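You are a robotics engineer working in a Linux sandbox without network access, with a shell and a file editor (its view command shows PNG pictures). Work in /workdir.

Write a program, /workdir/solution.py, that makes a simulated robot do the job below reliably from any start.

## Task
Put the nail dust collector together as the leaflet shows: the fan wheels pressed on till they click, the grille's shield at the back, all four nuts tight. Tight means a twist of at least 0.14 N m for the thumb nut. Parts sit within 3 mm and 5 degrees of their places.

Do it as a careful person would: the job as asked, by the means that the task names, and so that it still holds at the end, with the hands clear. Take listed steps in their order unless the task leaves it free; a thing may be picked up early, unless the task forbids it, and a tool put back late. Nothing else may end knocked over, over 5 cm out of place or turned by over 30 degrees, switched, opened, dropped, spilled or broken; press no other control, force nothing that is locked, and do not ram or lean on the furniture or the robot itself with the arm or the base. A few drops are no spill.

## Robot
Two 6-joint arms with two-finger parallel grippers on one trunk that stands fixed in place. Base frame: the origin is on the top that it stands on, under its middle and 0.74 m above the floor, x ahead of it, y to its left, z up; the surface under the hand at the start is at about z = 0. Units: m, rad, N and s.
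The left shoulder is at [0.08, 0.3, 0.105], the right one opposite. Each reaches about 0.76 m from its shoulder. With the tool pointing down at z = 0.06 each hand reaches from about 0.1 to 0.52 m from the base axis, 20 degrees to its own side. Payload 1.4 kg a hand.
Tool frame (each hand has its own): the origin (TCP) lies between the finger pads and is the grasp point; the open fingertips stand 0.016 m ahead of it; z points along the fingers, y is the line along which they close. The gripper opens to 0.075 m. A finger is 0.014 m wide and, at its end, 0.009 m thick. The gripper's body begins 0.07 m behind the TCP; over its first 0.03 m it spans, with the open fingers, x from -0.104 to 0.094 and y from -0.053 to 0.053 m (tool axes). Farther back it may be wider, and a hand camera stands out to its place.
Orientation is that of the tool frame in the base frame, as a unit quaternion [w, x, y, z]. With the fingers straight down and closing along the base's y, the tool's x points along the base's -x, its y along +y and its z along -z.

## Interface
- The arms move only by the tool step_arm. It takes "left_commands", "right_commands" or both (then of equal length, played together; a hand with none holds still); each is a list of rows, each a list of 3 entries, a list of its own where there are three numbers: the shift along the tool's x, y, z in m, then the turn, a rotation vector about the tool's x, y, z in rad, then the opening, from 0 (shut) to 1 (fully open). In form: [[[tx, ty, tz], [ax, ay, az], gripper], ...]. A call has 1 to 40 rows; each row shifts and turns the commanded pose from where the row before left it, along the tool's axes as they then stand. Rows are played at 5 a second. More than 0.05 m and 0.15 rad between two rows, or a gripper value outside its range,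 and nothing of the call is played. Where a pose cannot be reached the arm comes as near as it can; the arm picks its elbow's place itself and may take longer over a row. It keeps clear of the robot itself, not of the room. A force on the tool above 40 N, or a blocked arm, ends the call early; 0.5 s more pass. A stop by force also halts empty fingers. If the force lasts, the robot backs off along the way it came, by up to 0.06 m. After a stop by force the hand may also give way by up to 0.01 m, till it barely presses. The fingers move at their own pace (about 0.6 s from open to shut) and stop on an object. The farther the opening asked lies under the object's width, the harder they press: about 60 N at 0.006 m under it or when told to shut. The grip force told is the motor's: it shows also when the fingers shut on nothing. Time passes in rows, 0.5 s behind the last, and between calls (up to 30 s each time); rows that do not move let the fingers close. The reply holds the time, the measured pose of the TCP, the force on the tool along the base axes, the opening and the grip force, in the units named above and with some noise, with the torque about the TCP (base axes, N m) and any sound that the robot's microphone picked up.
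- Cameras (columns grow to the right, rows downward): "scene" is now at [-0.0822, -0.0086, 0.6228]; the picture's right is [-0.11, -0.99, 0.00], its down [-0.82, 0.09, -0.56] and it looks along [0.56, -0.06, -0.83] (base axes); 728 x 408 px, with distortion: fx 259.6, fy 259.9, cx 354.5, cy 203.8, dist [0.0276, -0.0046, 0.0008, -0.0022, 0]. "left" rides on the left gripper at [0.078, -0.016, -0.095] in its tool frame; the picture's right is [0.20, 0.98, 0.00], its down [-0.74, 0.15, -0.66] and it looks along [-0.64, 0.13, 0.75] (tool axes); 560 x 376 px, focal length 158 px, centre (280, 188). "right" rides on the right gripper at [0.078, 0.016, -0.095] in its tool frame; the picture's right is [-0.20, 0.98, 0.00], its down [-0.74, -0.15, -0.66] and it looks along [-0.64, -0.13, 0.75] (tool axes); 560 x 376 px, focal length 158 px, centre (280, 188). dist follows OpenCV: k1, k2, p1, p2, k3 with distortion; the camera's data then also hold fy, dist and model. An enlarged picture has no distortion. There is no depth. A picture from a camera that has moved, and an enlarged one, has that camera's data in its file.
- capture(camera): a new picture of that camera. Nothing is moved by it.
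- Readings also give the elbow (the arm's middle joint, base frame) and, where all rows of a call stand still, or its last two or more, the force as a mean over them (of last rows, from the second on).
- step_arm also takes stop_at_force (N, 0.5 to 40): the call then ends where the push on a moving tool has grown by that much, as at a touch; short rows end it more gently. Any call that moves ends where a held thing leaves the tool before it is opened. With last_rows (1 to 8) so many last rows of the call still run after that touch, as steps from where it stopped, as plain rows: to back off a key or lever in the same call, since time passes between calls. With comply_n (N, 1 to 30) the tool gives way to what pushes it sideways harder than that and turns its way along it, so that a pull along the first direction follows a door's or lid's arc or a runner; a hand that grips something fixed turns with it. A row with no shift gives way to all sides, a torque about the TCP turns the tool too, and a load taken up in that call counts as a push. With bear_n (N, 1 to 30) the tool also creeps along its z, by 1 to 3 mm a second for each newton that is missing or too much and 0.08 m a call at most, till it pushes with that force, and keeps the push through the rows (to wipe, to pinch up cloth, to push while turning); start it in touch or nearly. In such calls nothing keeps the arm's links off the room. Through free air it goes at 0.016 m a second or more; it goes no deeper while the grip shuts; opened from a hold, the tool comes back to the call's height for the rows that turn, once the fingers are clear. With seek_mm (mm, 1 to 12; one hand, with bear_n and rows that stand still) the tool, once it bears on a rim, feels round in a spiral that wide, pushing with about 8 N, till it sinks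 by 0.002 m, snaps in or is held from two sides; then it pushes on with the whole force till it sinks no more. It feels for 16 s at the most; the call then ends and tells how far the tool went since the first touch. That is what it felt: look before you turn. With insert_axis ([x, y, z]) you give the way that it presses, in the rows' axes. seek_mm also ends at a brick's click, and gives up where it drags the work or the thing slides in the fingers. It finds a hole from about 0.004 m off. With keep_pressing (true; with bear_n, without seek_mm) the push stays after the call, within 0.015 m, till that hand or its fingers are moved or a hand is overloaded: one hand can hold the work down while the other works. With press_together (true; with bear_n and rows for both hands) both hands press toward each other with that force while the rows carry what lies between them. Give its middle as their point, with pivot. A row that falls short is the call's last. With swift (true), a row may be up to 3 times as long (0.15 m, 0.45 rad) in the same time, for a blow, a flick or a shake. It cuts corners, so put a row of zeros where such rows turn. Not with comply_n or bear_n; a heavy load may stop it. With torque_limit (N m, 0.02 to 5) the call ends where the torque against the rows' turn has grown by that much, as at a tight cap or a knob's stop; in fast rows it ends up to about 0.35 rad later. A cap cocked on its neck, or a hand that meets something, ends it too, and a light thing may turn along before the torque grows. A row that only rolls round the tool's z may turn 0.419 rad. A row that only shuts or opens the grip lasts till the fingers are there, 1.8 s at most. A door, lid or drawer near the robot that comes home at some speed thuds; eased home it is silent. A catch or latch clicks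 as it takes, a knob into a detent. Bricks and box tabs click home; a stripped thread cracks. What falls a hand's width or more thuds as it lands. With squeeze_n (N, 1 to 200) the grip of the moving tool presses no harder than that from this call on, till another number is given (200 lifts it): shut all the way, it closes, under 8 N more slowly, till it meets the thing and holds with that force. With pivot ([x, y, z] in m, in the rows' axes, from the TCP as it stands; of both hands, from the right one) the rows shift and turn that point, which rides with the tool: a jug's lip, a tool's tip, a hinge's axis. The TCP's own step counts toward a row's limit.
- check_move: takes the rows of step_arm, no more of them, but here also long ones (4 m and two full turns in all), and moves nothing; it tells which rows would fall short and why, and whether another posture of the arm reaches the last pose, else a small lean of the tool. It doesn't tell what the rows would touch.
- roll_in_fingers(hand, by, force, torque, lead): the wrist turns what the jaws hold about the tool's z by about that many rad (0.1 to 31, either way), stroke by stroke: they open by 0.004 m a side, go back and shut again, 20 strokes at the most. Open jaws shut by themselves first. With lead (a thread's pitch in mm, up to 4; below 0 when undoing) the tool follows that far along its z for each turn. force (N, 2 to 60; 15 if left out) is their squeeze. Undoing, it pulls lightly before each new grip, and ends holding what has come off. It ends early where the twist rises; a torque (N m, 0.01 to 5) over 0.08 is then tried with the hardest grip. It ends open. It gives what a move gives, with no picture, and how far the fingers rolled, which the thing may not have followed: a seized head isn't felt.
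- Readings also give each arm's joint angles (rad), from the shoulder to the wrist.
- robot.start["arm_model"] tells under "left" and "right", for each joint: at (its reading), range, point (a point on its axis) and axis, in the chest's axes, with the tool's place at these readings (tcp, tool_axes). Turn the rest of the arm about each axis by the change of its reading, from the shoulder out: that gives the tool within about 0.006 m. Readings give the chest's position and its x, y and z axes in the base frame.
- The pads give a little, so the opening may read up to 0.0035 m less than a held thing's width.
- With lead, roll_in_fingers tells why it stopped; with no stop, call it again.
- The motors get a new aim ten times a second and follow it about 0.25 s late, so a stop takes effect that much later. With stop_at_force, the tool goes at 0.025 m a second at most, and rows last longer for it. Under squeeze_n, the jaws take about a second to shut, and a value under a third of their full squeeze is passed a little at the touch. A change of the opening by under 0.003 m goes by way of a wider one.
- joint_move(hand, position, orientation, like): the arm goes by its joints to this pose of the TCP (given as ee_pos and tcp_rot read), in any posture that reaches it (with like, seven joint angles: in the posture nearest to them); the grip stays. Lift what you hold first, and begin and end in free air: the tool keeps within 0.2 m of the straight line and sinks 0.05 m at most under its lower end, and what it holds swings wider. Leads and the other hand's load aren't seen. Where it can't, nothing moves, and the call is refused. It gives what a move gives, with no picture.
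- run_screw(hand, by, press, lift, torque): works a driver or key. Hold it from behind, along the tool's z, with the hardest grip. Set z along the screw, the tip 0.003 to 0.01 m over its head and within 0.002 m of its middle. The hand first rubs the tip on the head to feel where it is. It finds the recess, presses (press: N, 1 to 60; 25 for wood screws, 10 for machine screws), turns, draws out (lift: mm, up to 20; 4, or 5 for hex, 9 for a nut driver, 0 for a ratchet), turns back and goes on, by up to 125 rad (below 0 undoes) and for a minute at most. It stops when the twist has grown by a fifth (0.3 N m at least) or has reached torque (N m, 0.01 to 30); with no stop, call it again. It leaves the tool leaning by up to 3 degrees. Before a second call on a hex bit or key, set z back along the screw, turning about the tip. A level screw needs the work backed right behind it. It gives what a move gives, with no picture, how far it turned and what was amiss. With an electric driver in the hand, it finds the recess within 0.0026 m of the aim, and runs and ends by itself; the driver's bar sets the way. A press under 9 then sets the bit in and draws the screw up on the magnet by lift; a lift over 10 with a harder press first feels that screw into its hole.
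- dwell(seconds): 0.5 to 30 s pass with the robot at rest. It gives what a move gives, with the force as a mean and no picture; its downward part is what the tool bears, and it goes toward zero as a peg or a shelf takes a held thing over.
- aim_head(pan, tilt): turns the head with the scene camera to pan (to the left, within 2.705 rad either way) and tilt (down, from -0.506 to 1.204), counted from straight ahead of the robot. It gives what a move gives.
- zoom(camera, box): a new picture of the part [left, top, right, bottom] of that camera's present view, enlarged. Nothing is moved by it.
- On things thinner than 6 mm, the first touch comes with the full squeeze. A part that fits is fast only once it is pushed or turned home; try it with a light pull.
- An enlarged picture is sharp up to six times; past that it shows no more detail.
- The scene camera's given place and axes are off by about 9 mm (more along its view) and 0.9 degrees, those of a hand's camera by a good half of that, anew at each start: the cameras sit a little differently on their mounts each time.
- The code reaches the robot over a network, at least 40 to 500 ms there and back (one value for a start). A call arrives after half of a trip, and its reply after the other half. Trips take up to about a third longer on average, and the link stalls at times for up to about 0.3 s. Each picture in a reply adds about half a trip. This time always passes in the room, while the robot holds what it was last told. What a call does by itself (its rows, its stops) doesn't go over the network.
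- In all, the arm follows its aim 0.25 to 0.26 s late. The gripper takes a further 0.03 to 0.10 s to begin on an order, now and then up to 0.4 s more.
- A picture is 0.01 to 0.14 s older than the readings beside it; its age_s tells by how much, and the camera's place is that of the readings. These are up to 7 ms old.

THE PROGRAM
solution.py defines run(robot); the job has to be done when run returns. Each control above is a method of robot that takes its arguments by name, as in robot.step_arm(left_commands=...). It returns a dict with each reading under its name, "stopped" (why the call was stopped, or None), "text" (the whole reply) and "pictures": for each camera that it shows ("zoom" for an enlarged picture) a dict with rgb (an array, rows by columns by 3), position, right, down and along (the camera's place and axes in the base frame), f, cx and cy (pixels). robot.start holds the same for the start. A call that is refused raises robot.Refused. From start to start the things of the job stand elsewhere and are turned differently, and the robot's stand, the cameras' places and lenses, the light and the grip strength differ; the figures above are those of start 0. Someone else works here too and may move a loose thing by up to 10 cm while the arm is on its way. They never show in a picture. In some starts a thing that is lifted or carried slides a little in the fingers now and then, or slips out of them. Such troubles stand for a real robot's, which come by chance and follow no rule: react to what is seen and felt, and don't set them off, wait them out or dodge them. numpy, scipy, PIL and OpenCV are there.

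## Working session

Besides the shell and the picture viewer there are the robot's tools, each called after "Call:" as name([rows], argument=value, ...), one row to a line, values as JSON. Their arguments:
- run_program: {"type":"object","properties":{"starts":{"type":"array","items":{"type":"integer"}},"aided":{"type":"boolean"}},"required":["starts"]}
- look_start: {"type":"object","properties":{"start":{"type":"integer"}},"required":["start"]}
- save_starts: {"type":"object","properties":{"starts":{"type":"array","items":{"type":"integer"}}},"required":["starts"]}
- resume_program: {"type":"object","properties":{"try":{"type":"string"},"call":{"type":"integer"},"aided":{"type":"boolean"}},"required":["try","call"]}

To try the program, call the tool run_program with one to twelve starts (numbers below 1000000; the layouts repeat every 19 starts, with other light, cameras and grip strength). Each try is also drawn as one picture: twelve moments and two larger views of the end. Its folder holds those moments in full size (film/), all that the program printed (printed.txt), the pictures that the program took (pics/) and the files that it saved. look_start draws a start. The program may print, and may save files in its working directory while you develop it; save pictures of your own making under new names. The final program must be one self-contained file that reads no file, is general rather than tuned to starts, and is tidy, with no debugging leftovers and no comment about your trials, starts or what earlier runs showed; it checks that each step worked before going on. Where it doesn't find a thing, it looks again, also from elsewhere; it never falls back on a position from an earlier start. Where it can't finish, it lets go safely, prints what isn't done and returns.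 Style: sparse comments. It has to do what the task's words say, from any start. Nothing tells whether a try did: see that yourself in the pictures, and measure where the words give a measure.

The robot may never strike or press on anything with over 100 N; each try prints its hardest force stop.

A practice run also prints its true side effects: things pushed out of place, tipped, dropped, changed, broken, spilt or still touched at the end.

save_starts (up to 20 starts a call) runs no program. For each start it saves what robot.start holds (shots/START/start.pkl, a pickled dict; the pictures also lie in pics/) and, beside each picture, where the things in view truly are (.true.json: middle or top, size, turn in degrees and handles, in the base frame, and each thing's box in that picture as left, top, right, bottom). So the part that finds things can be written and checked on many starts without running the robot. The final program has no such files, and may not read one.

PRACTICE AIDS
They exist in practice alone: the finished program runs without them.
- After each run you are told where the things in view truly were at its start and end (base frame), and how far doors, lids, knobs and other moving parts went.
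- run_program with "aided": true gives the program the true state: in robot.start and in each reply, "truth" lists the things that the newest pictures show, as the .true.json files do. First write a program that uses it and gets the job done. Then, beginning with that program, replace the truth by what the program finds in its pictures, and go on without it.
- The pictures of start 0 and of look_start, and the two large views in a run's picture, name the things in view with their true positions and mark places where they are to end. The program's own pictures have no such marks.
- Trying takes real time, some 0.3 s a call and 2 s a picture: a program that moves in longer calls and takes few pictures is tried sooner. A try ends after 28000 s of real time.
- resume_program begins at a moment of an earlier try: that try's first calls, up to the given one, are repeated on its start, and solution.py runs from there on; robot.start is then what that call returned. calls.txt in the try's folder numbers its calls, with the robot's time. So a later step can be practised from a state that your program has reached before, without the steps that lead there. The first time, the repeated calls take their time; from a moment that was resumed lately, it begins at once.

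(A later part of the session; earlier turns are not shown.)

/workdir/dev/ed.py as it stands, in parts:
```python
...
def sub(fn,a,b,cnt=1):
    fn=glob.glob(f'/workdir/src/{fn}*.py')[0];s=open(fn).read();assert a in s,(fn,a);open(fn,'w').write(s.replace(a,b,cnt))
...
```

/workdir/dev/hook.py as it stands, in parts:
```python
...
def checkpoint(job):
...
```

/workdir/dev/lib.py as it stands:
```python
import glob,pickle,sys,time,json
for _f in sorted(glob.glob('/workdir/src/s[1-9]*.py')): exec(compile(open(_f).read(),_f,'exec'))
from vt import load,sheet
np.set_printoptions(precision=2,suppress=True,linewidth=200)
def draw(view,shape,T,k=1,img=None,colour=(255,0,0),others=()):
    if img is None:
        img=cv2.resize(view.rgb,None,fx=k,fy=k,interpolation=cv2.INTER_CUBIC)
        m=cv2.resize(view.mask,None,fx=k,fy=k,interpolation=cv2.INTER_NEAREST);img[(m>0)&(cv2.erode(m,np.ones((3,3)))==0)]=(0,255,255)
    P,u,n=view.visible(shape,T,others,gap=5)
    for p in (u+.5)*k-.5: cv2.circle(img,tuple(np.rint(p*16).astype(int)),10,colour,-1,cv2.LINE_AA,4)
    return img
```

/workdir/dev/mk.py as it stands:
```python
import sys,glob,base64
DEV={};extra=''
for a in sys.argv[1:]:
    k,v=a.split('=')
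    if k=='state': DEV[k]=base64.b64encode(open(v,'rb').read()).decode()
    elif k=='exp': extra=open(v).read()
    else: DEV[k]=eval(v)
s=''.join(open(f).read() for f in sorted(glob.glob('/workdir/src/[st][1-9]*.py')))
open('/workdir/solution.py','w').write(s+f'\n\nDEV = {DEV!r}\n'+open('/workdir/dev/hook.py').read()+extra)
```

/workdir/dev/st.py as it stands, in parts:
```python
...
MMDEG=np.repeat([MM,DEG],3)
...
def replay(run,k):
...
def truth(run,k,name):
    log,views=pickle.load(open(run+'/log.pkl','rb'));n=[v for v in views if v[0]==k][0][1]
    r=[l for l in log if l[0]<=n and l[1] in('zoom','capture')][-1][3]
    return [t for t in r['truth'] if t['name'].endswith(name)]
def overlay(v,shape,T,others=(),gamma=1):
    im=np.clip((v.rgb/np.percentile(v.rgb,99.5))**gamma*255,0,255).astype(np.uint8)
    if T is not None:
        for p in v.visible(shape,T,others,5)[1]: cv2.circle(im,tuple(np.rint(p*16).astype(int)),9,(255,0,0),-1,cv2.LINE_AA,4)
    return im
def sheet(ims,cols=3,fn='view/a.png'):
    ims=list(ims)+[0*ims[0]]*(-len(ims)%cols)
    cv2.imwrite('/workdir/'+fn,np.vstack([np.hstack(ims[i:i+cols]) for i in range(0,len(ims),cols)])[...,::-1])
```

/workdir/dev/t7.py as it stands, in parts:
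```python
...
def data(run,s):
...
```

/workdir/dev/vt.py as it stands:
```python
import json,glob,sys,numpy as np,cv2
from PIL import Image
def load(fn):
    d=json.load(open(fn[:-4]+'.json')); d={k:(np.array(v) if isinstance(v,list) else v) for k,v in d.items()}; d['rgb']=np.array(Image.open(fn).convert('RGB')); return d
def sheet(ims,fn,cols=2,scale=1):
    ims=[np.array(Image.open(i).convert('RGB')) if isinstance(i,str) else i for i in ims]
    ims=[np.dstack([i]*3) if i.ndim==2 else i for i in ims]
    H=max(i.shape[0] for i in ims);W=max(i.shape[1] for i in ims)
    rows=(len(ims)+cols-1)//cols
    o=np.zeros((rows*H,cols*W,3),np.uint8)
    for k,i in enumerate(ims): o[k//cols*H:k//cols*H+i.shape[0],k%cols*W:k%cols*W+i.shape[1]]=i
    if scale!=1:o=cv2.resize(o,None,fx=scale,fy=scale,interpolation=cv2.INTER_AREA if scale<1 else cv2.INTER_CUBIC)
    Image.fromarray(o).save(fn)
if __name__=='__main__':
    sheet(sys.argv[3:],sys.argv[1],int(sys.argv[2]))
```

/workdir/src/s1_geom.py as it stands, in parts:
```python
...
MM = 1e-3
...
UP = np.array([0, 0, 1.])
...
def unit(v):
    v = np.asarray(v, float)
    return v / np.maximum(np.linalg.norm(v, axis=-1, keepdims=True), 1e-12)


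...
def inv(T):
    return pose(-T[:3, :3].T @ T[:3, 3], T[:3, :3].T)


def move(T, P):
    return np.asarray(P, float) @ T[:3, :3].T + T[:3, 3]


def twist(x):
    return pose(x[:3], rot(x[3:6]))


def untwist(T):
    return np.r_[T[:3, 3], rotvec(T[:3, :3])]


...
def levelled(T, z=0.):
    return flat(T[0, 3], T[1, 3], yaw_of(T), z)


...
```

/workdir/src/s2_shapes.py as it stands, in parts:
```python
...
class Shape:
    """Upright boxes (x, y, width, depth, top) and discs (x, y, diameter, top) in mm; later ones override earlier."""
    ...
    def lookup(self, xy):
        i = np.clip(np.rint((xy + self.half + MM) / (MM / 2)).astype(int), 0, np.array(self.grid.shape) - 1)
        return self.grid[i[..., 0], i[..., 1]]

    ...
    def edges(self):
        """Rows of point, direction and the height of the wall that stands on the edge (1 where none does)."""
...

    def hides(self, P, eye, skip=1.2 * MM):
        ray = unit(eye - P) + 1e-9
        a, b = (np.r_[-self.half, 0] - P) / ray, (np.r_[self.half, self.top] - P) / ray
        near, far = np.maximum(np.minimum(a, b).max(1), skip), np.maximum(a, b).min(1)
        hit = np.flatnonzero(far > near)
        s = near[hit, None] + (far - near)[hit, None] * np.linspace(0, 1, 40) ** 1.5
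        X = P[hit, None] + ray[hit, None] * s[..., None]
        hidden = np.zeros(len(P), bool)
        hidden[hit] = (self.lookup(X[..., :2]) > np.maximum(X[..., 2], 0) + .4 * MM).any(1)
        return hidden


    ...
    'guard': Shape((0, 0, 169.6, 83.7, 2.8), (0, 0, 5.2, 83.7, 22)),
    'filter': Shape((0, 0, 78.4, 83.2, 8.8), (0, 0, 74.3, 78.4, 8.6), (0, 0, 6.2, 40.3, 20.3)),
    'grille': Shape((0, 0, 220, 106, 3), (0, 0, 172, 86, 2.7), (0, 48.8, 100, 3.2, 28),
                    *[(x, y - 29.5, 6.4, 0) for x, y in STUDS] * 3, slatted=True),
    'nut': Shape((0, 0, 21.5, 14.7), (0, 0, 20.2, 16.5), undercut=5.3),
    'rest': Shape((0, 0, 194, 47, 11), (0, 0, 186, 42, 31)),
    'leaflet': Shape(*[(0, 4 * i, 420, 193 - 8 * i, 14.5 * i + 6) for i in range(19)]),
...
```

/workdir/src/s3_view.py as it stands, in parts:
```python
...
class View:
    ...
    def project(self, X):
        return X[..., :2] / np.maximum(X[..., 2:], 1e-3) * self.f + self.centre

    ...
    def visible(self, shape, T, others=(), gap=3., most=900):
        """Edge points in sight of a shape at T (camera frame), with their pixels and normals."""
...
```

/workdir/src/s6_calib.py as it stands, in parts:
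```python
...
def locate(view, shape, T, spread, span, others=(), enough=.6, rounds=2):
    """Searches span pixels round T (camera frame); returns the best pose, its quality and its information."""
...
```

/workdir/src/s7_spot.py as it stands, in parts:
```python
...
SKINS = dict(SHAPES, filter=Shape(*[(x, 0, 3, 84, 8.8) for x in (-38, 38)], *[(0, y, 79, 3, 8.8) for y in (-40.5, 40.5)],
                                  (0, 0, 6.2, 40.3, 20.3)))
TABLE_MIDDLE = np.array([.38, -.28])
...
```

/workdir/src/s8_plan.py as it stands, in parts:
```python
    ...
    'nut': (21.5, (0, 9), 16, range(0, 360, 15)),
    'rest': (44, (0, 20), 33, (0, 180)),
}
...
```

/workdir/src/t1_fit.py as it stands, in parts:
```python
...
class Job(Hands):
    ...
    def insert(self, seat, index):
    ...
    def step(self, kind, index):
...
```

```bash
cd /workdir; grep -n "rest" runs/036_start2/log.txt | head -30; cat dev/o.py dev/st.py dev/t15.py; python3 dev/o.py 036_start2 19 20 22 24 25 26
```

```text
45:624 1098s bring rest inf [(np.float64(2.1), None)] [-0.2  0.  -0. ] 
46:627 1104s measure rest 0.51 [-13.9  -5.2   5.   -2.   -1.    0.4] #19
47:627 1104s bring rest inf [(np.float64(2.1), None)] [-0.2  0.  -0. ] 
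48:630 1115s measure rest 0.39 [ 3.9 -3.8 -2.9 -2.1  0.1 -0.4] #20
49:631 1115s refind rest [(np.float64(0.39), 719.0, -435.0)] #21
52:637 1134s measure rest 0.53 [-2.8 -9.5 -1.2 -2.2  0.8  0.2] #22
53:637 1134s fetch rest [ 528.3 -383.5] [np.float64(0.4), np.float64(1.3), np.float64(3.8)] 
54:640 1141s measure rest 0.42 [-3.1 -0.9  2.1 -0.1  0.6 -0.1] #23
55:641 1141s refind rest [(np.float64(0.48), 534.0, -388.0)] #24
56:645 1154s at grasp rest 0.4 [ 1.4 -0.6  1.9 -0.3 -0.  -0.2] [ 0.3 -0.6 -0.3  0.4  0.4  0.5] 
66:    job.step('rest', 0); checkpoint(job)
79:<run_path>.Trouble: the rest sits badly in the fingers
import sys,glob
sys.path.insert(0,'/workdir/dev')
from vt import sheet
r=sorted(glob.glob(f'/workdir/runs/{sys.argv[1]}*'))[-1];n=[int(x) for x in sys.argv[2:]]
sheet([f'{r}/o{i:03d}.jpg' for i in n],'/workdir/view/a.png',min(3,len(n)) if len(n)!=4 else 2)
from lib import *
import zlib
for _f in sorted(glob.glob('/workdir/src/t[1-9]*.py')): exec(compile(open(_f).read(),_f,'exec'))
_h=open('/workdir/dev/hook.py').read();exec(_h[_h.index('def _restore'):_h.index('def run')])
MMDEG=np.repeat([MM,DEG],3)
def note(*a,**k): pass
def state(fn):
    n,s,w=pickle.loads(zlib.decompress(open(fn,'rb').read()));j=_restore(s,{});j.calibration.apply();return j
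def replay(run,k):
    log,views=pickle.load(open(run+'/log.pkl','rb'));_,n,T,f,c,seen,gap,mount=[v for v in views if v[0]==k][0]
    calls=[l[0] for l in log if l[1] in('zoom','capture')];fns=sorted(glob.glob(run+'/pics/*.png'),key=lambda x:int(x.split('/')[-1].split('_')[0]))[-len(calls):]
    fn=fns[max(i for i,c in enumerate(calls) if c<=n)]
    v=View(load(fn));v.T=T
    for side in (-1, 1):
        v.cover(move(inv(mount), np.array([(x, side * (gap / MM / 2 + y), z) for z, xs, ys in ((18, (-9, 9), (0, 5)), (-20, (-45, 14), (0, 10)), (-66, (-70, 17), (0, 27))) for x in xs for y in ys]) * MM))
    return v,seen,[l for l in log if l[0]<=n and 'right_ee_pos' in l[3]][-1][3]

def truth(run,k,name):
    log,views=pickle.load(open(run+'/log.pkl','rb'));n=[v for v in views if v[0]==k][0][1]
    r=[l for l in log if l[0]<=n and l[1] in('zoom','capture')][-1][3]
    return [t for t in r['truth'] if t['name'].endswith(name)]
def overlay(v,shape,T,others=(),gamma=1):
    im=np.clip((v.rgb/np.percentile(v.rgb,99.5))**gamma*255,0,255).astype(np.uint8)
    if T is not None:
        for p in v.visible(shape,T,others,5)[1]: cv2.circle(im,tuple(np.rint(p*16).astype(int)),9,(255,0,0),-1,cv2.LINE_AA,4)
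    return im
def sheet(ims,cols=3,fn='view/a.png'):
    ims=list(ims)+[0*ims[0]]*(-len(ims)%cols)
    cv2.imwrite('/workdir/'+fn,np.vstack([np.hstack(ims[i:i+cols]) for i in range(0,len(ims),cols)])[...,::-1])
from st import *
from scipy.optimize import least_squares
V=[replay('runs/031_start2',k) for k in (2,3,4,5,6,7,8)]+[replay('runs/032_start2',k) for k in (1,3,5,7)]+[replay('runs/028_start2',1),replay('runs/027_start2',14)]
# silhouette points: radial scan from the centre for the strongest dark->bright edge near the model outline
def sil(v,T,D1,z0,z1,D2,z2):
    a=np.linspace(0,2*np.pi,360,endpoint=False);c=np.c_[np.cos(a),np.sin(a),0*a]
    P=np.vstack([c*D1/2+[0,0,z0],c*D1/2+[0,0,z1],c*D2/2+[0,0,z2]])*MM
    return v.project(move(T,P))
data=[]
for v,T,r in V:
    u=sil(v,T,21.4,4,14.8,19.6,16.4);c=u.mean(0)
    a=np.linspace(0,2*np.pi,180,endpoint=False);n=np.c_[np.cos(a),np.sin(a)]
    i=((u-c)@n.T).argmax(0)
    hull=cv2.convexHull(u.astype(np.float32))[:,0]
    pts=[]
    for d in n:
        rr=np.arange(10,120,.25);ins=[cv2.pointPolygonTest(hull,tuple(map(float,c+d*x)),False)>0 for x in rr];r0=rr[np.sum(ins)]
        o,s=v.edges((c+d*r0)[None],d[None],5)
        if s[0,0]>.1: pts.append(c+d*(r0+o[0,0]))
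    data.append((v,T,np.array(pts)))
a=np.linspace(0,2*np.pi,360,endpoint=False);N=np.c_[np.cos(a),np.sin(a)]
def res(x):
    out=[]
    for k,(v,T,pts) in enumerate(data):
        u=sil(v,pose(x[3+3*k:6+3*k]*MM)@T,21.5,x[0],x[1],x[2],16.5)
        out.append((pts@N.T-(u@N.T).max(0)).max(1))
    return np.concatenate(out+[(x[1:3]-[14.8,20])*1])
x=least_squares(res,np.r_[4,14.8,19.6,np.zeros(3*len(data))],loss='soft_l1',f_scale=.7,diff_step=None,x_scale=1).x
np.set_printoptions(precision=2,suppress=True)
print(x[:3],np.median(np.abs(res(x))),np.median(np.abs(res(np.r_[4,14.8,19.6,np.zeros(3*len(data))]))));print(x[3:].reshape(-1,3).T)
```

View /workdir/view/a.png

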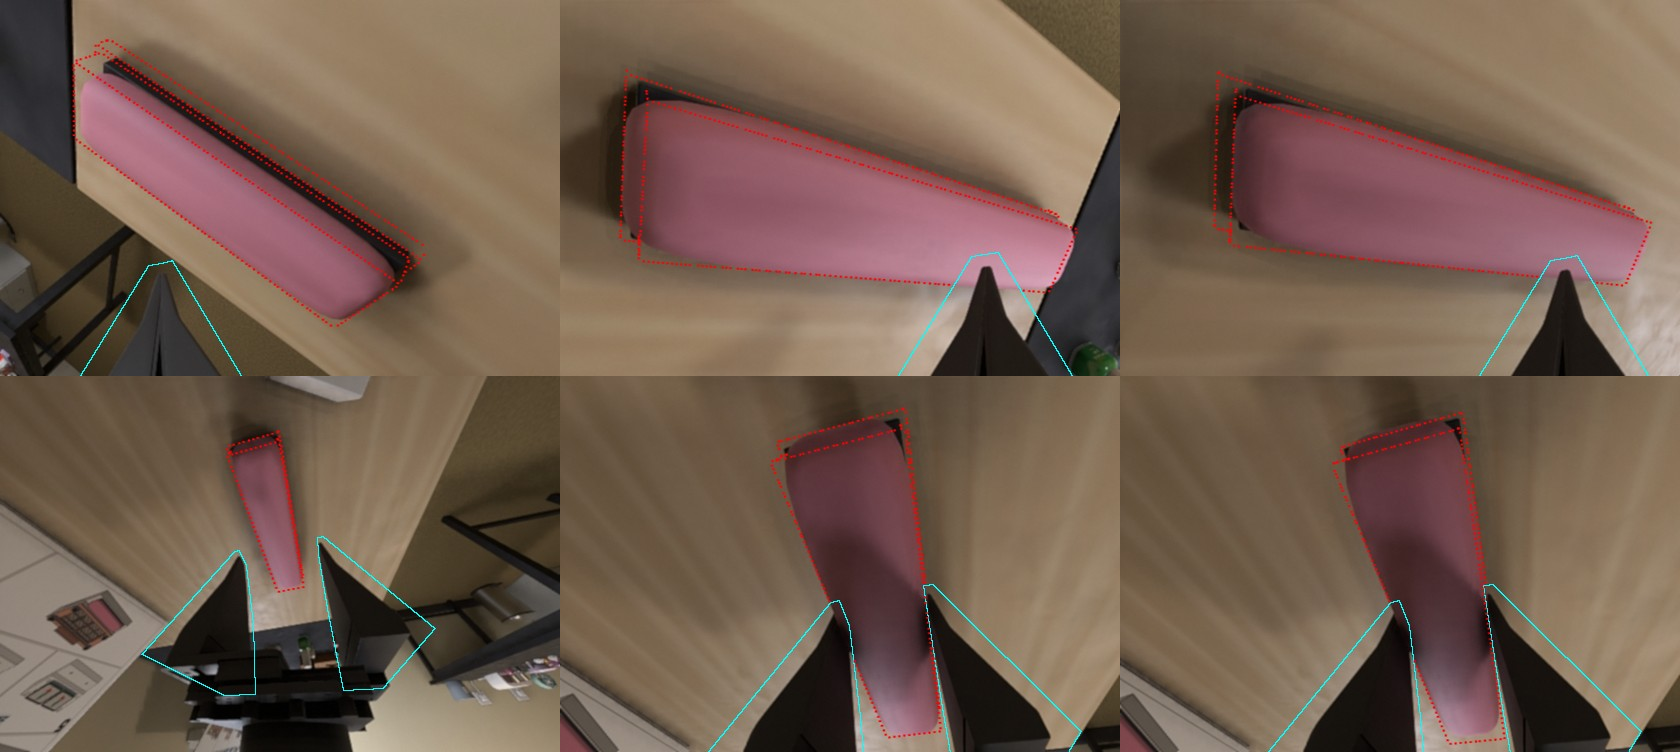

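```bash
cd /workdir; cat > /tmp/a.py <<'E'
import os,sys; os.chdir('/workdir'); sys.path.insert(0,'dev')
from st import *
ims=[]
for k in (19,20,23,25):
    v,T,r=replay('runs/036_start2',k)
    im=overlay(v,None,None,gamma=.6)
    ims.append(cv2.resize(im,None,fx=1.7,fy=1.7,interpolation=cv2.INTER_CUBIC))
    print(k,truth('runs/036_start2',k,'rest'))
sheet(ims,2)
E
python3 /tmp/a.py; cat dev/lib.py | head -40; sed -n 45,66p runs/036_start2/log.txt | cut -c1-150
```

```text
19 [{'name': 'wrist rest', 'centre': [0.713, -0.428, 0.018], 'size': [0.194, 0.047, 0.035], 'yaw': 135.0, 'tilt': 0, 'foot_top_z': [0.0, 0.035]}]
20 [{'name': 'wrist rest', 'centre': [0.713, -0.428, 0.018], 'size': [0.194, 0.047, 0.035], 'yaw': 135.0, 'tilt': 0, 'foot_top_z': [0.0, 0.035]}]
23 [{'name': 'wrist rest', 'centre': [0.531, -0.383, 0.018], 'size': [0.194, 0.047, 0.035], 'yaw': 135.0, 'tilt': 0, 'foot_top_z': [0.0, 0.035]}]
25 [{'name': 'wrist rest', 'centre': [0.534, -0.385, 0.037], 'size': [0.194, 0.047, 0.035], 'yaw': 136.0, 'tilt': 1, 'foot_top_z': [0.018, 0.056]}]
import glob,pickle,sys,time,json
for _f in sorted(glob.glob('/workdir/src/s[1-9]*.py')): exec(compile(open(_f).read(),_f,'exec'))
from vt import load,sheet
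np.set_printoptions(precision=2,suppress=True,linewidth=200)
def draw(view,shape,T,k=1,img=None,colour=(255,0,0),others=()):
    if img is None:
        img=cv2.resize(view.rgb,None,fx=k,fy=k,interpolation=cv2.INTER_CUBIC)
        m=cv2.resize(view.mask,None,fx=k,fy=k,interpolation=cv2.INTER_NEAREST);img[(m>0)&(cv2.erode(m,np.ones((3,3)))==0)]=(0,255,255)
    P,u,n=view.visible(shape,T,others,gap=5)
    for p in (u+.5)*k-.5: cv2.circle(img,tuple(np.rint(p*16).astype(int)),10,colour,-1,cv2.LINE_AA,4)
    return img
624 1098s bring rest inf [(np.float64(2.1), None)] [-0.2  0.  -0. ] 
627 1104s measure rest 0.51 [-13.9  -5.2   5.   -2.   -1.    0.4] #19
627 1104s bring rest inf [(np.float64(2.1), None)] [-0.2  0.  -0. ] 
630 1115s measure rest 0.39 [ 3.9 -3.8 -2.9 -2.1  0.1 -0.4] #20
631 1115s refind rest [(np.float64(0.39), 719.0, -435.0)] #21
633 1126s pressed [ 4.4 -2.8 -3.2] 
634 1132s dragged [-195.6   41.7   -0. ] [-199.4   46.4    0. ] 
637 1134s measure rest 0.53 [-2.8 -9.5 -1.2 -2.2  0.8  0.2] #22
637 1134s fetch rest [ 528.3 -383.5] [np.float64(0.4), np.float64(1.3), np.float64(3.8)] 
640 1141s measure rest 0.42 [-3.1 -0.9  2.1 -0.1  0.6 -0.1] #23
641 1141s refind rest [(np.float64(0.48), 534.0, -388.0)] #24
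645 1154s at grasp rest 0.4 [ 1.4 -0.6  1.9 -0.3 -0.  -0.2] [ 0.3 -0.6 -0.3  0.4  0.4  0.5] 
646 1155s grip 45.7 52.9 [ 0.5  0.   3.1 -0.   0.2 -0. ] 
648 1157s held 1 0.37 [ 0.4 -0.4 -1.7 -1.5 -0.4 -0.3] #25
648 1157s held 5 0.35 [ 0.7 -0.4 -1.4  0.1  2.2  0.6] #26
652 1166s put [ 0.5 -0.4  0.7 -0.3 -0.2  0.3] 
655 1170s Traceback (most recent call last):
  File "solution.py", line 2027, in run
    try: (experiment if 'experiment' in globals() else Job.work)(_job)
         ~~~~~~~~~~~~~~~~~~~~~~~~~~~~~~~~~~~~~~~~~~~~~~~~~~~~~~~^^^^^^
  File "solution.py", line 2035, in experiment
    job.step('rest', 0); checkpoint(job)
```

View /workdir/view/a.png

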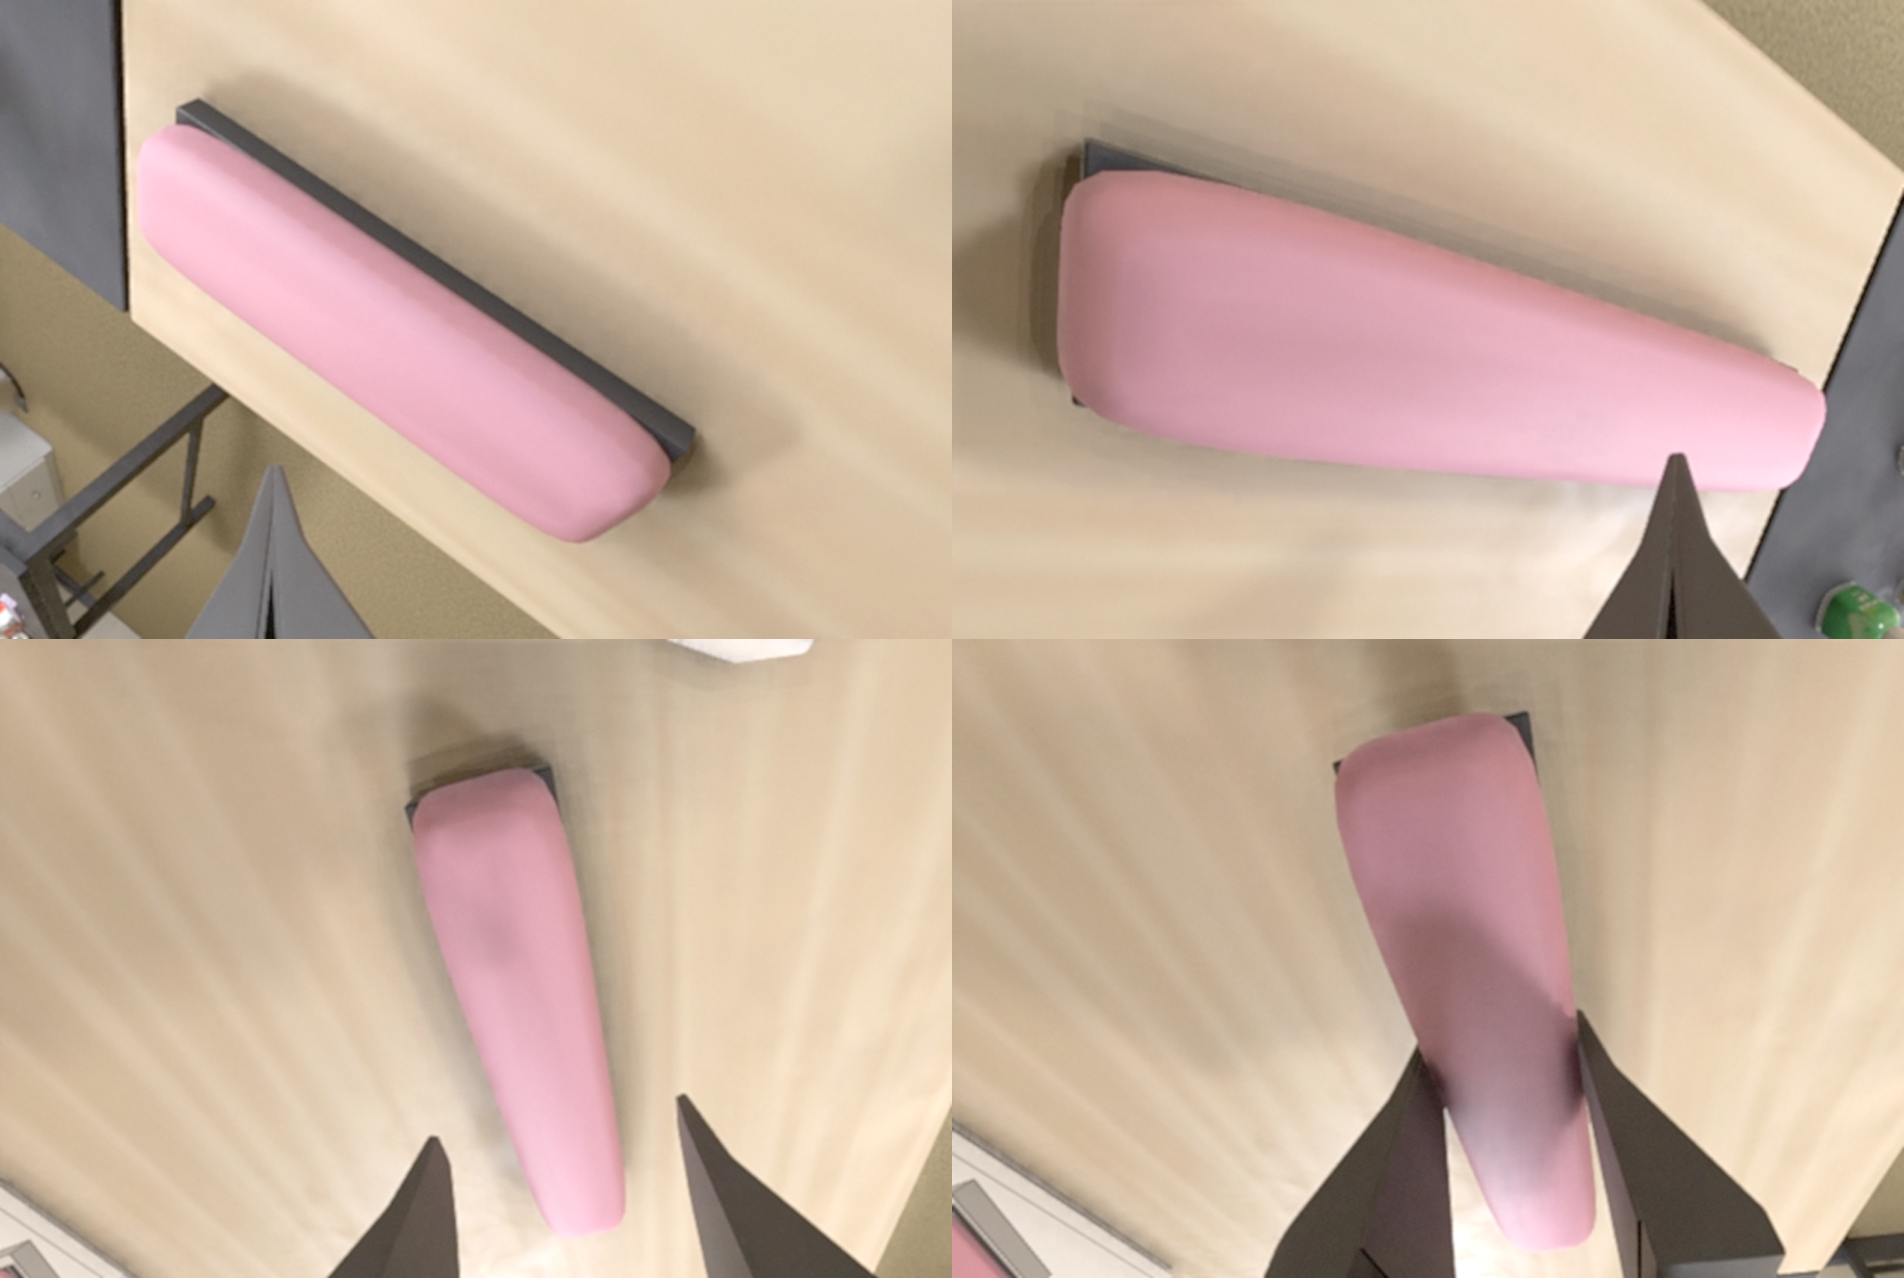

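```bash
cd /workdir; cat dev/ed.py; cat > /tmp/p.py <<'E'
import sys; sys.path.insert(0,'/workdir/dev')
from ed import *
sub('s2','''    def hides(self, P, eye, skip=1.2 * MM):''','''    def solid(self, X):
        return self.lookup(X[..., :2]) > np.maximum(X[..., 2], 0) + .4 * MM

    def hides(self, P, eye, skip=1.2 * MM):''')
sub('s2','''(self.lookup(X[..., :2]) > np.maximum(X[..., 2], 0) + .4 * MM).any(1)
        return hidden
''','''self.solid(X).any(1)
        return hidden


class Cushion(Shape):
    """A rounded block on a plate."""

    def __init__(self, plate, radii, top, powers):
        super().__init__((0, 0, 2 * radii[0], 2 * radii[1], top - 5), (0, 0, 1.8 * radii[0], 1.6 * radii[1], top))
        self.plate, self.radii, self.powers = Shape((0, 0, *plate)), np.array(radii) * MM, powers
        self.middle = (top - radii[2]) * MM * UP
        a, b = np.meshgrid(np.linspace(0, 2 * np.pi, 73), np.linspace(-1.5, 1.5, 31))
        rays = np.dstack([np.cos(a) * np.cos(b), np.sin(a) * np.cos(b), np.sin(b)]).reshape(-1, 3) * self.radii
        self.skin = self.middle + rays / self.gauge(self.middle + rays)[:, None]

    def gauge(self, X):
        (x, y, z), (m, n) = np.moveaxis(np.abs(X - self.middle) / self.radii, -1, 0), self.powers
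        return ((x ** m + y ** m) ** (n / m) + z ** n) ** (1 / n)

    def solid(self, X):
        return self.plate.solid(X) | (self.gauge(X) < .98)

    def outline(self, eye):
        across = np.linalg.svd([self.middle - eye])[2]
        X = (self.skin - eye) @ across.T
        ring = self.skin[cv2.convexHull((X[:, 1:] / X[:, :1]).astype(np.float32), returnPoints=False).ravel()]
        steps = np.roll(ring, -1, 0) - ring
        counts = (np.linalg.norm(steps, axis=1) / MM).astype(int) + 1
        P = np.vstack([a + np.outer(np.arange(n) / n, step) for a, step, n in zip(ring, steps, counts)])
        return np.vstack([self.plate.edges, np.c_[P, np.repeat(unit(steps), counts, 0), np.ones(len(P))]])
''')
sub('s2',"'rest': Shape((0, 0, 194, 47, 11), (0, 0, 186, 42, 31)),","'rest': Cushion((190, 44, 7), (97, 23.5, 15), 35, (6, 4)),")
sub('s7','''                                  (0, 0, 6.2, 40.3, 20.3)))''','''                                  (0, 0, 6.2, 40.3, 20.3)),
             rest=Shape((0, 0, 194, 47, 11), (0, 0, 186, 42, 31)))''')
E
python3 /tmp/p.py; cat > dev/t18.py <<'E'
import os,sys; os.chdir('/workdir'); sys.path.insert(0,'dev')
from st import *
from scipy.optimize import least_squares
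V=[list(replay('runs/036_start2',k)[:2]) for k in (19,20,23,25)]
x=np.array([190,44,7,97,23.5,15,6,4.])
mk=lambda x:Cushion(x[:3],x[3:6],35,x[6:8])
for it in range(7):
    S=mk(x);data=[]
    for o in V:
        v,T=o
        T,q,_=locate(v,S,T,[.003,.003,.003,.03,.03,.03],8,rounds=1,enough=.8);o[1]=T
        P,u,n=v.visible(S,T)
        off,st=v.edges(u,n,6 if it<3 else 3)
        ok=st[:,0]>.05
        pts=u+n*off[:,:1]
        cush=np.abs(S.gauge(P)-1)<.03
        data.append((v,T,P[ok],pts[ok],n[ok],cush[ok]));print(round(q,2),end=' ')
    x0=x.copy()
    def res(y):
        S=mk(y[:8]);out=[]
        for k,(v,T,P,pts,n,cush) in enumerate(data):
            T=T@twist(y[8+6*k:14+6*k]*MMDEG)
            sk=v.project(move(T,S.skin));nn=n[cush]*np.sign(((pts[cush]-sk.mean(0))*n[cush]).sum(1))[:,None]
            out.append((pts[cush]*nn).sum(1)-(sk@nn.T).max(0))
            out.append(((v.project(move(T,P[~cush]*y[:3]/x0[:3]))-pts[~cush])*n[~cush]).sum(1))
        return np.concatenate(out+[(y[3:5]-[97,23.5])*[20,10]])
    y=least_squares(res,np.r_[x,np.zeros(6*len(V))],loss='cauchy',f_scale=.7).x
    x=y[:8]
    for k,o in enumerate(V): o[1]=o[1]@twist(y[8+6*k:14+6*k]*MMDEG)
    print(x,np.median(np.abs(res(y))))
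S=mk(x)
sheet([cv2.resize(overlay(v,S,T,gamma=.7),None,fx=1.6,fy=1.6) for v,T in V],2)
E
python3 dev/t18.py
```

```text
import glob
def sub(fn,a,b,cnt=1):
    fn=glob.glob(f'/workdir/src/{fn}*.py')[0];s=open(fn).read();assert a in s,(fn,a);open(fn,'w').write(s.replace(a,b,cnt))
def between(fn,a,b,new):
    fn=glob.glob(f'/workdir/src/{fn}*.py')[0];s=open(fn).read();i=s.index(a);j=s.index(b,i+1) if b else len(s);open(fn,'w').write(s[:i]+new+s[j:])
0.46 0.66 0.62 0.68 [190.24  41.1   10.2   97.    21.78  15.16   6.22   3.67] 0.16694532500785164
0.67 0.65 0.67 0.59 [190.37  41.13  14.28  97.    22.14  13.18   6.25   3.91] 0.1482768567690158
0.74 0.64 0.66 0.6 [189.67  40.98  13.69  97.    22.16  13.51   6.26   3.75] 0.17524971949904966
0.72 0.75 0.7 0.69 [189.75  41.13  14.53  97.    22.24  13.05   6.26   3.63] 0.15249485911881777
0.74 0.75 0.68 0.62 [189.64  41.07  13.92  97.    22.17  13.47   6.24   3.63] 0.15805203741385299
0.73 0.76 0.7 0.66 [189.82  41.12  14.59  97.    22.22  13.01   6.23   3.64] 0.14360982599488636
0.74 0.68 0.68 0.62 [189.64  41.1   13.89  97.    22.19  13.5    6.23   3.61] 0.15478808685656986
```

View /workdir/view/a.png

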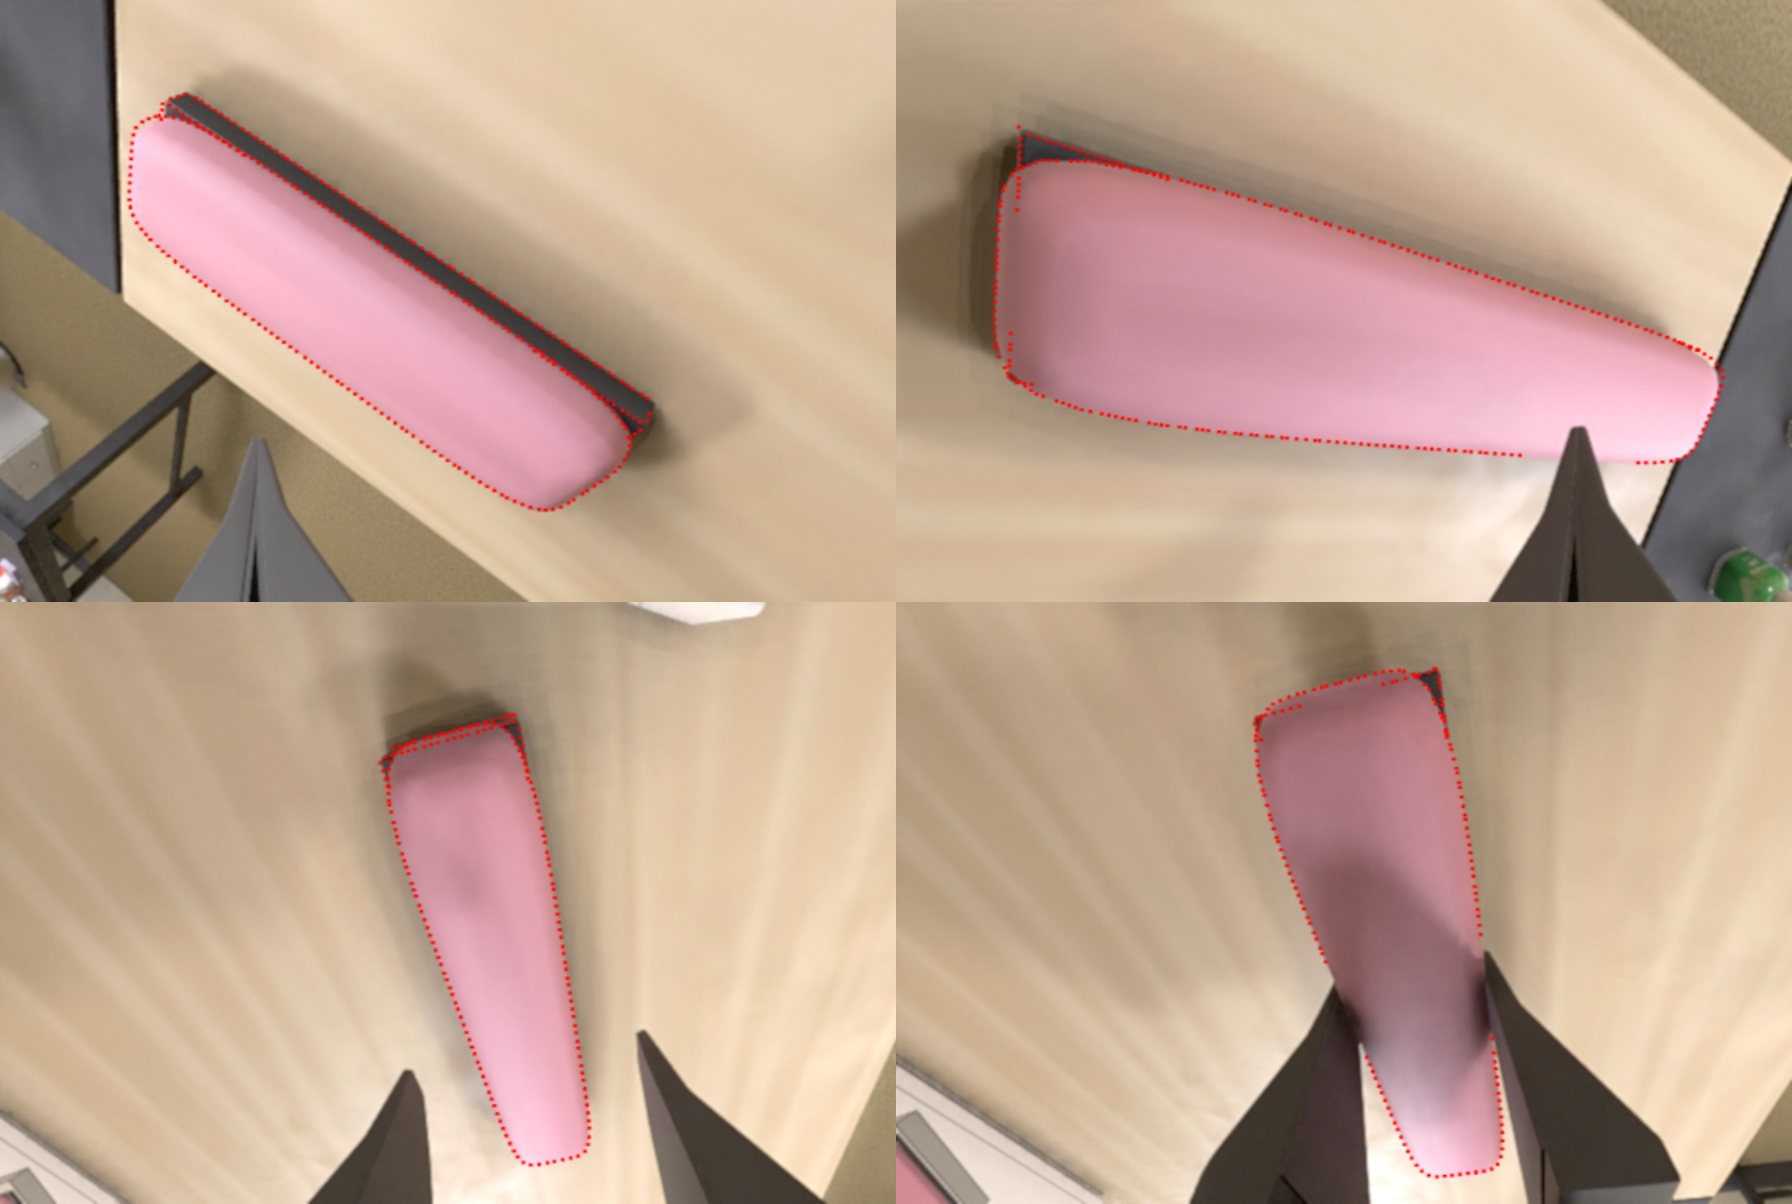

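```bash
cd /workdir; cat > /tmp/p.py <<'E'
import sys; sys.path.insert(0,'/workdir/dev')
from ed import *
sub('s2','''    def gauge(self, X):
        (x, y, z), (m, n) = np.moveaxis(np.abs(X - self.middle) / self.radii, -1, 0), self.powers''','''    def gauge(self, X, inset=0.):
        (x, y, z), (m, n) = np.moveaxis(np.abs(X - self.middle) / (self.radii - inset), -1, 0), self.powers''')
sub('s2','(self.gauge(X) < .98)','(self.gauge(X, .25 * MM) < 1)')
E
python3 /tmp/p.py; sed -i 's/\*\[20,10\]\]/*[20,.3]]/; s/np.abs(S.gauge(P)-1)<.03/(np.abs(S.gauge(P)-1)<.01)\&(np.abs(P[:,2]-x[2]*MM)>1e-7)/; s/x=np.array(\[190,44,7,97,23.5,15,6,4.\])/x=np.array([190,41,10,97,22,14,6.2,3.6])/' dev/t18.py; cat >> dev/t18.py <<'E'
for v,T in V: print(untwist(inv(levelled(v.T@T))@v.T@T)/MMDEG,(v.T@T)[:3,3]/MM)
E
python3 dev/t18.py
```

```text
0.66 0.8 0.8 0.81 [189.79  41.22  13.11  97.    22.2   13.02   6.23   3.7 ] 0.15142160055275866
0.76 0.82 0.8 0.76 [189.57  41.14  12.66  97.    22.16  13.35   6.23   3.69] 0.14635194750912106
0.76 0.84 0.82 0.76 [189.74  41.18  13.55  97.    22.22  12.65   6.22   3.75] 0.14512251576311197
0.77 0.82 0.8 0.76 [189.56  41.12  12.62  97.    22.15  13.37   6.19   3.7 ] 0.14799780491408326
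0.76 0.83 0.82 0.75 [189.7   41.19  13.3   97.    22.2   12.88   6.21   3.71] 0.13891787832416444
0.74 0.83 0.81 0.76 [189.63  41.17  12.67  97.    22.17  13.37   6.19   3.67] 0.14629755936090305
0.77 0.82 0.81 0.76 [189.64  41.23  13.26  97.    22.2   12.96   6.22   3.68] 0.1459779093996616
[-0.    0.   -0.47 -6.1  -0.18  0.  ] [ 723.38 -434.7    -0.47]
[ 0.    0.    3.29  1.13 -1.22  0.  ] [ 719.32 -433.91    3.29]
[ 0.    0.    2.42  1.35 -1.89  0.  ] [ 532.49 -386.69    2.42]
[ 0.   -0.   21.52  1.59  0.11 -0.  ] [ 538.27 -390.27   21.52]
```

View /workdir/view/a.png

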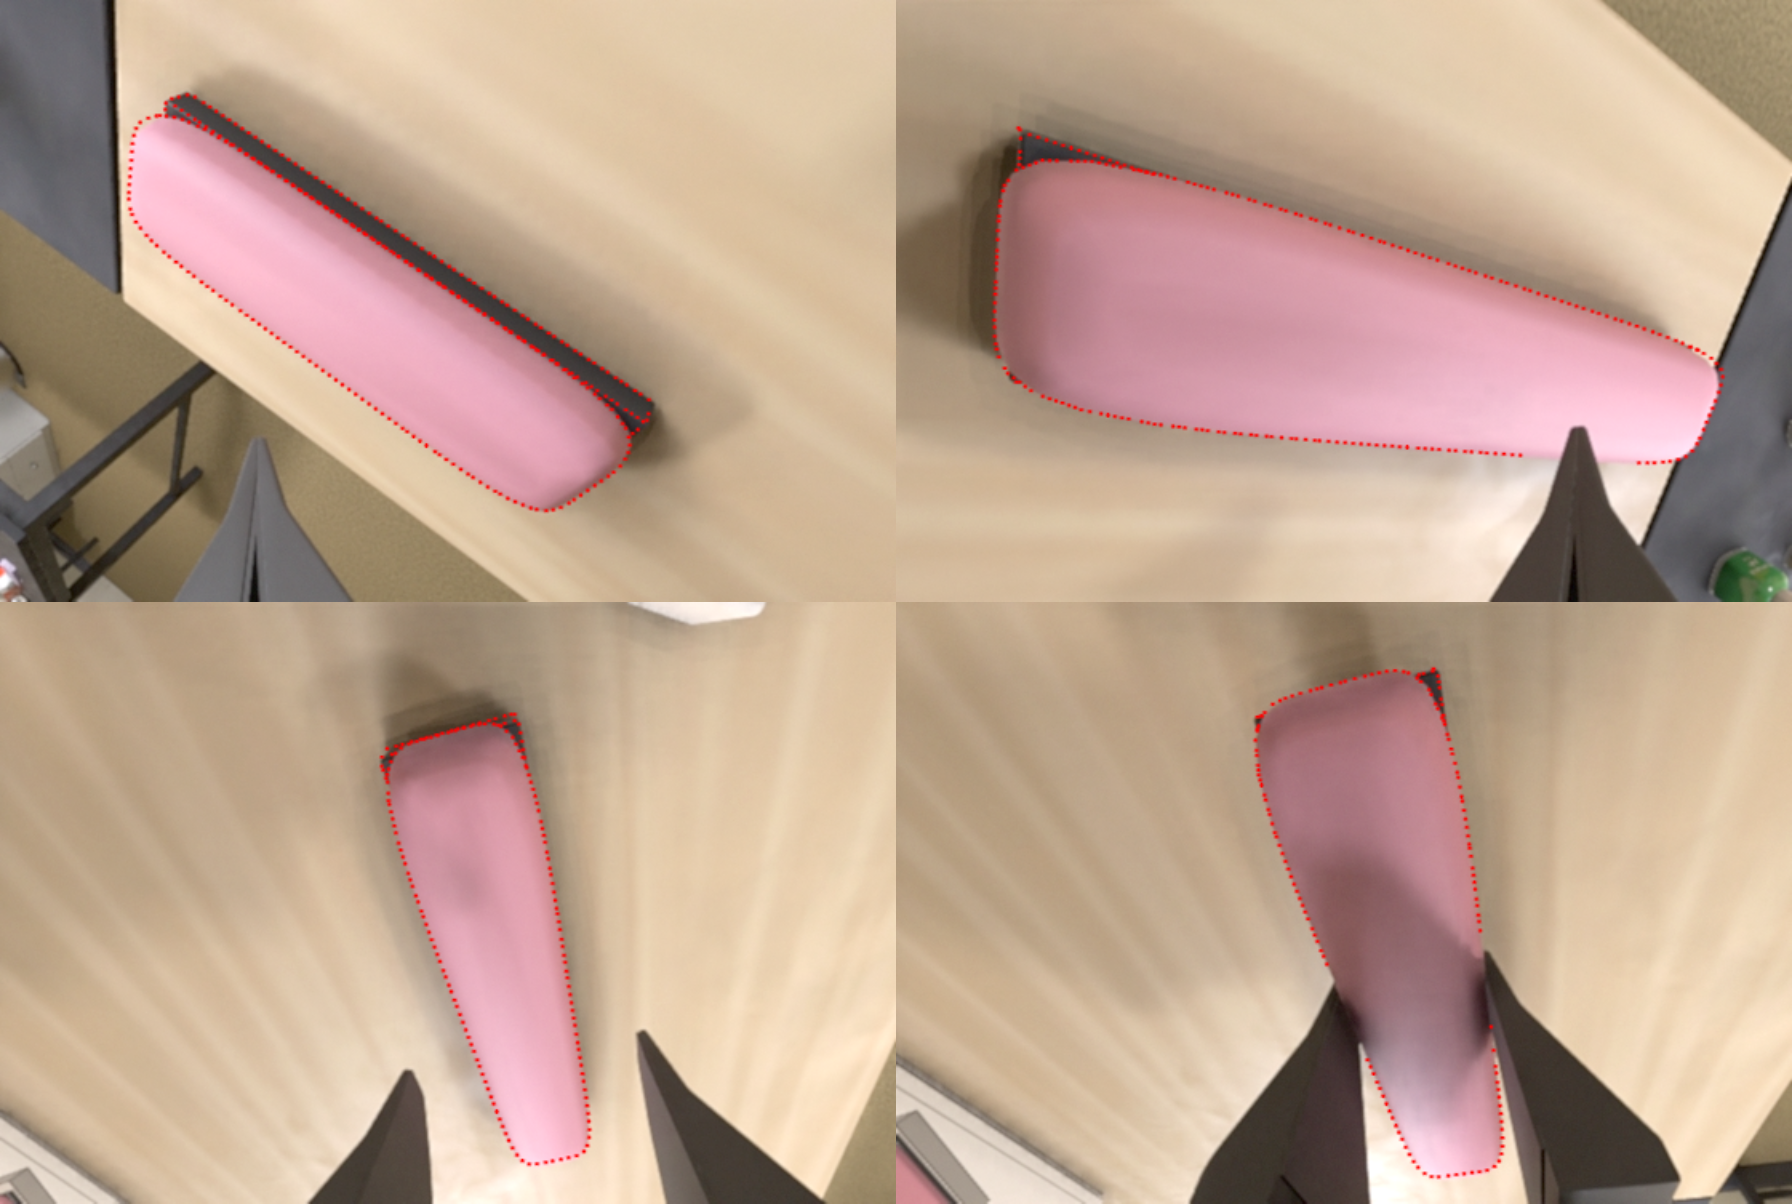

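```bash
cd /workdir; cat > /tmp/p.py <<'E'
import sys; sys.path.insert(0,'/workdir/dev')
from ed import *
sub('s2',"Cushion((190, 44, 7), (97, 23.5, 15), 35, (6, 4))","Cushion((194, 42.2, 13.2), (99.3, 22.7, 13.4), 35.8, (6.2, 3.7))")
sub('s8',"'rest': (44, (0, 20), 33, (0, 180)),","'rest': (46, (0, 25), 36, (0, 180)),")
E
python3 /tmp/p.py; cat > dev/e20.py <<'E'
def experiment(job):
    job.step('rest', 0); checkpoint(job)
E
python3 dev/mk.py state=runs/036_start2/state624.z exp=dev/e20.py; cat dev/l.sh
```

```text
#!/bin/bash
# l.sh run-prefix [from-line] 
for d in /workdir/runs/$1*; do echo "== $d"; grep -v -e '^  ' -e '^ *$' -e ' survey ' -e ' calibrate ' -e ' sight ' $d/log.txt | sed 's/np.float64//g; s/"right joints allow[^"]*"//; s/  */ /g; s/\[ /[/g' | cut -c1-${3:-170} | tail -n ${2:-60}; done
```

Call:
resume_program(try="036_start2", call=624, aided=true)

```text
start 2: the program ran to its end; ended at 1451 s after 186 calls; force stops 0; side effects: none; picture: runs/037_start2/film.png
truly, at the start (base frame, m): dust collector case middle [0.486, -0.269, 0.041], turned 143.0 degrees; fan motor middle [0.291, 0.009, 0.014], turned -33.0 degrees; pleated filter middle [0.548, -0.476, 0.011], turned 134.0 degrees; fan motor middle [0.264, -0.107, 0.014], turned -133.0 degrees; pleated filter middle [0.657, -0.524, 0.011], turned 145.0 degrees; fan guard middle [0.486, -0.584, 0.011], turned -54.0 degrees; top grille middle [0.317, -0.406, 0.014], turned 141.0 degrees; wrist rest middle [0.713, -0.428, 0.018], turned 135.0 degrees; fan wheel middle [0.19, -0.23, 0.008], turned -34.0 degrees; fan wheel middle [0.063, -0.103, 0.008], turned -21.0 degrees; thumb nut middle [0.348, -0.121, 0.008], turned -135.0 degrees; thumb nut middle [0.403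, -0.017, 0.008], turned 113.0 degrees; thumb nut middle [0.231, -0.154, 0.008], turned -58.0 degrees; thumb nut middle [0.171, -0.094, 0.008], turned 83.0 degrees; bamboo tray middle [0.288, 0.391, 0.015], turned 45.0 degrees; dust collector leaflet middle [0.242, -0.609, 0.133], turned 132.0 degrees
truly, at the end (base frame, m): dust collector case middle [0.393, -0.184, 0.041], turned 111.0 degrees; pleated filter middle [0.38, -0.235, 0.056], turned -68.0 degrees; pleated filter middle [0.348, -0.154, 0.056], turned -69.0 degrees; fan guard middle [0.365, -0.195, 0.053], turned -68.0 degrees; top grille middle [0.367, -0.195, 0.081], turned 111.0 degrees; wrist rest middle [0.446, -0.163, 0.063], turned -69.0 degrees; thumb nut middle [0.199, 0.045, 0.008], turned -89.0 degrees; thumb nut middle [0.403, -0.017, 0.008], turned 113.0 degrees; thumb nut middle [0.231, -0.154, 0.008], turned -58.0 degrees; thumb nut middle [0.435, -0.273, 0.078], turned -10.0 degrees; bamboo tray middle [0.288, 0.391, 0.015], turned 45.0 degrees
```

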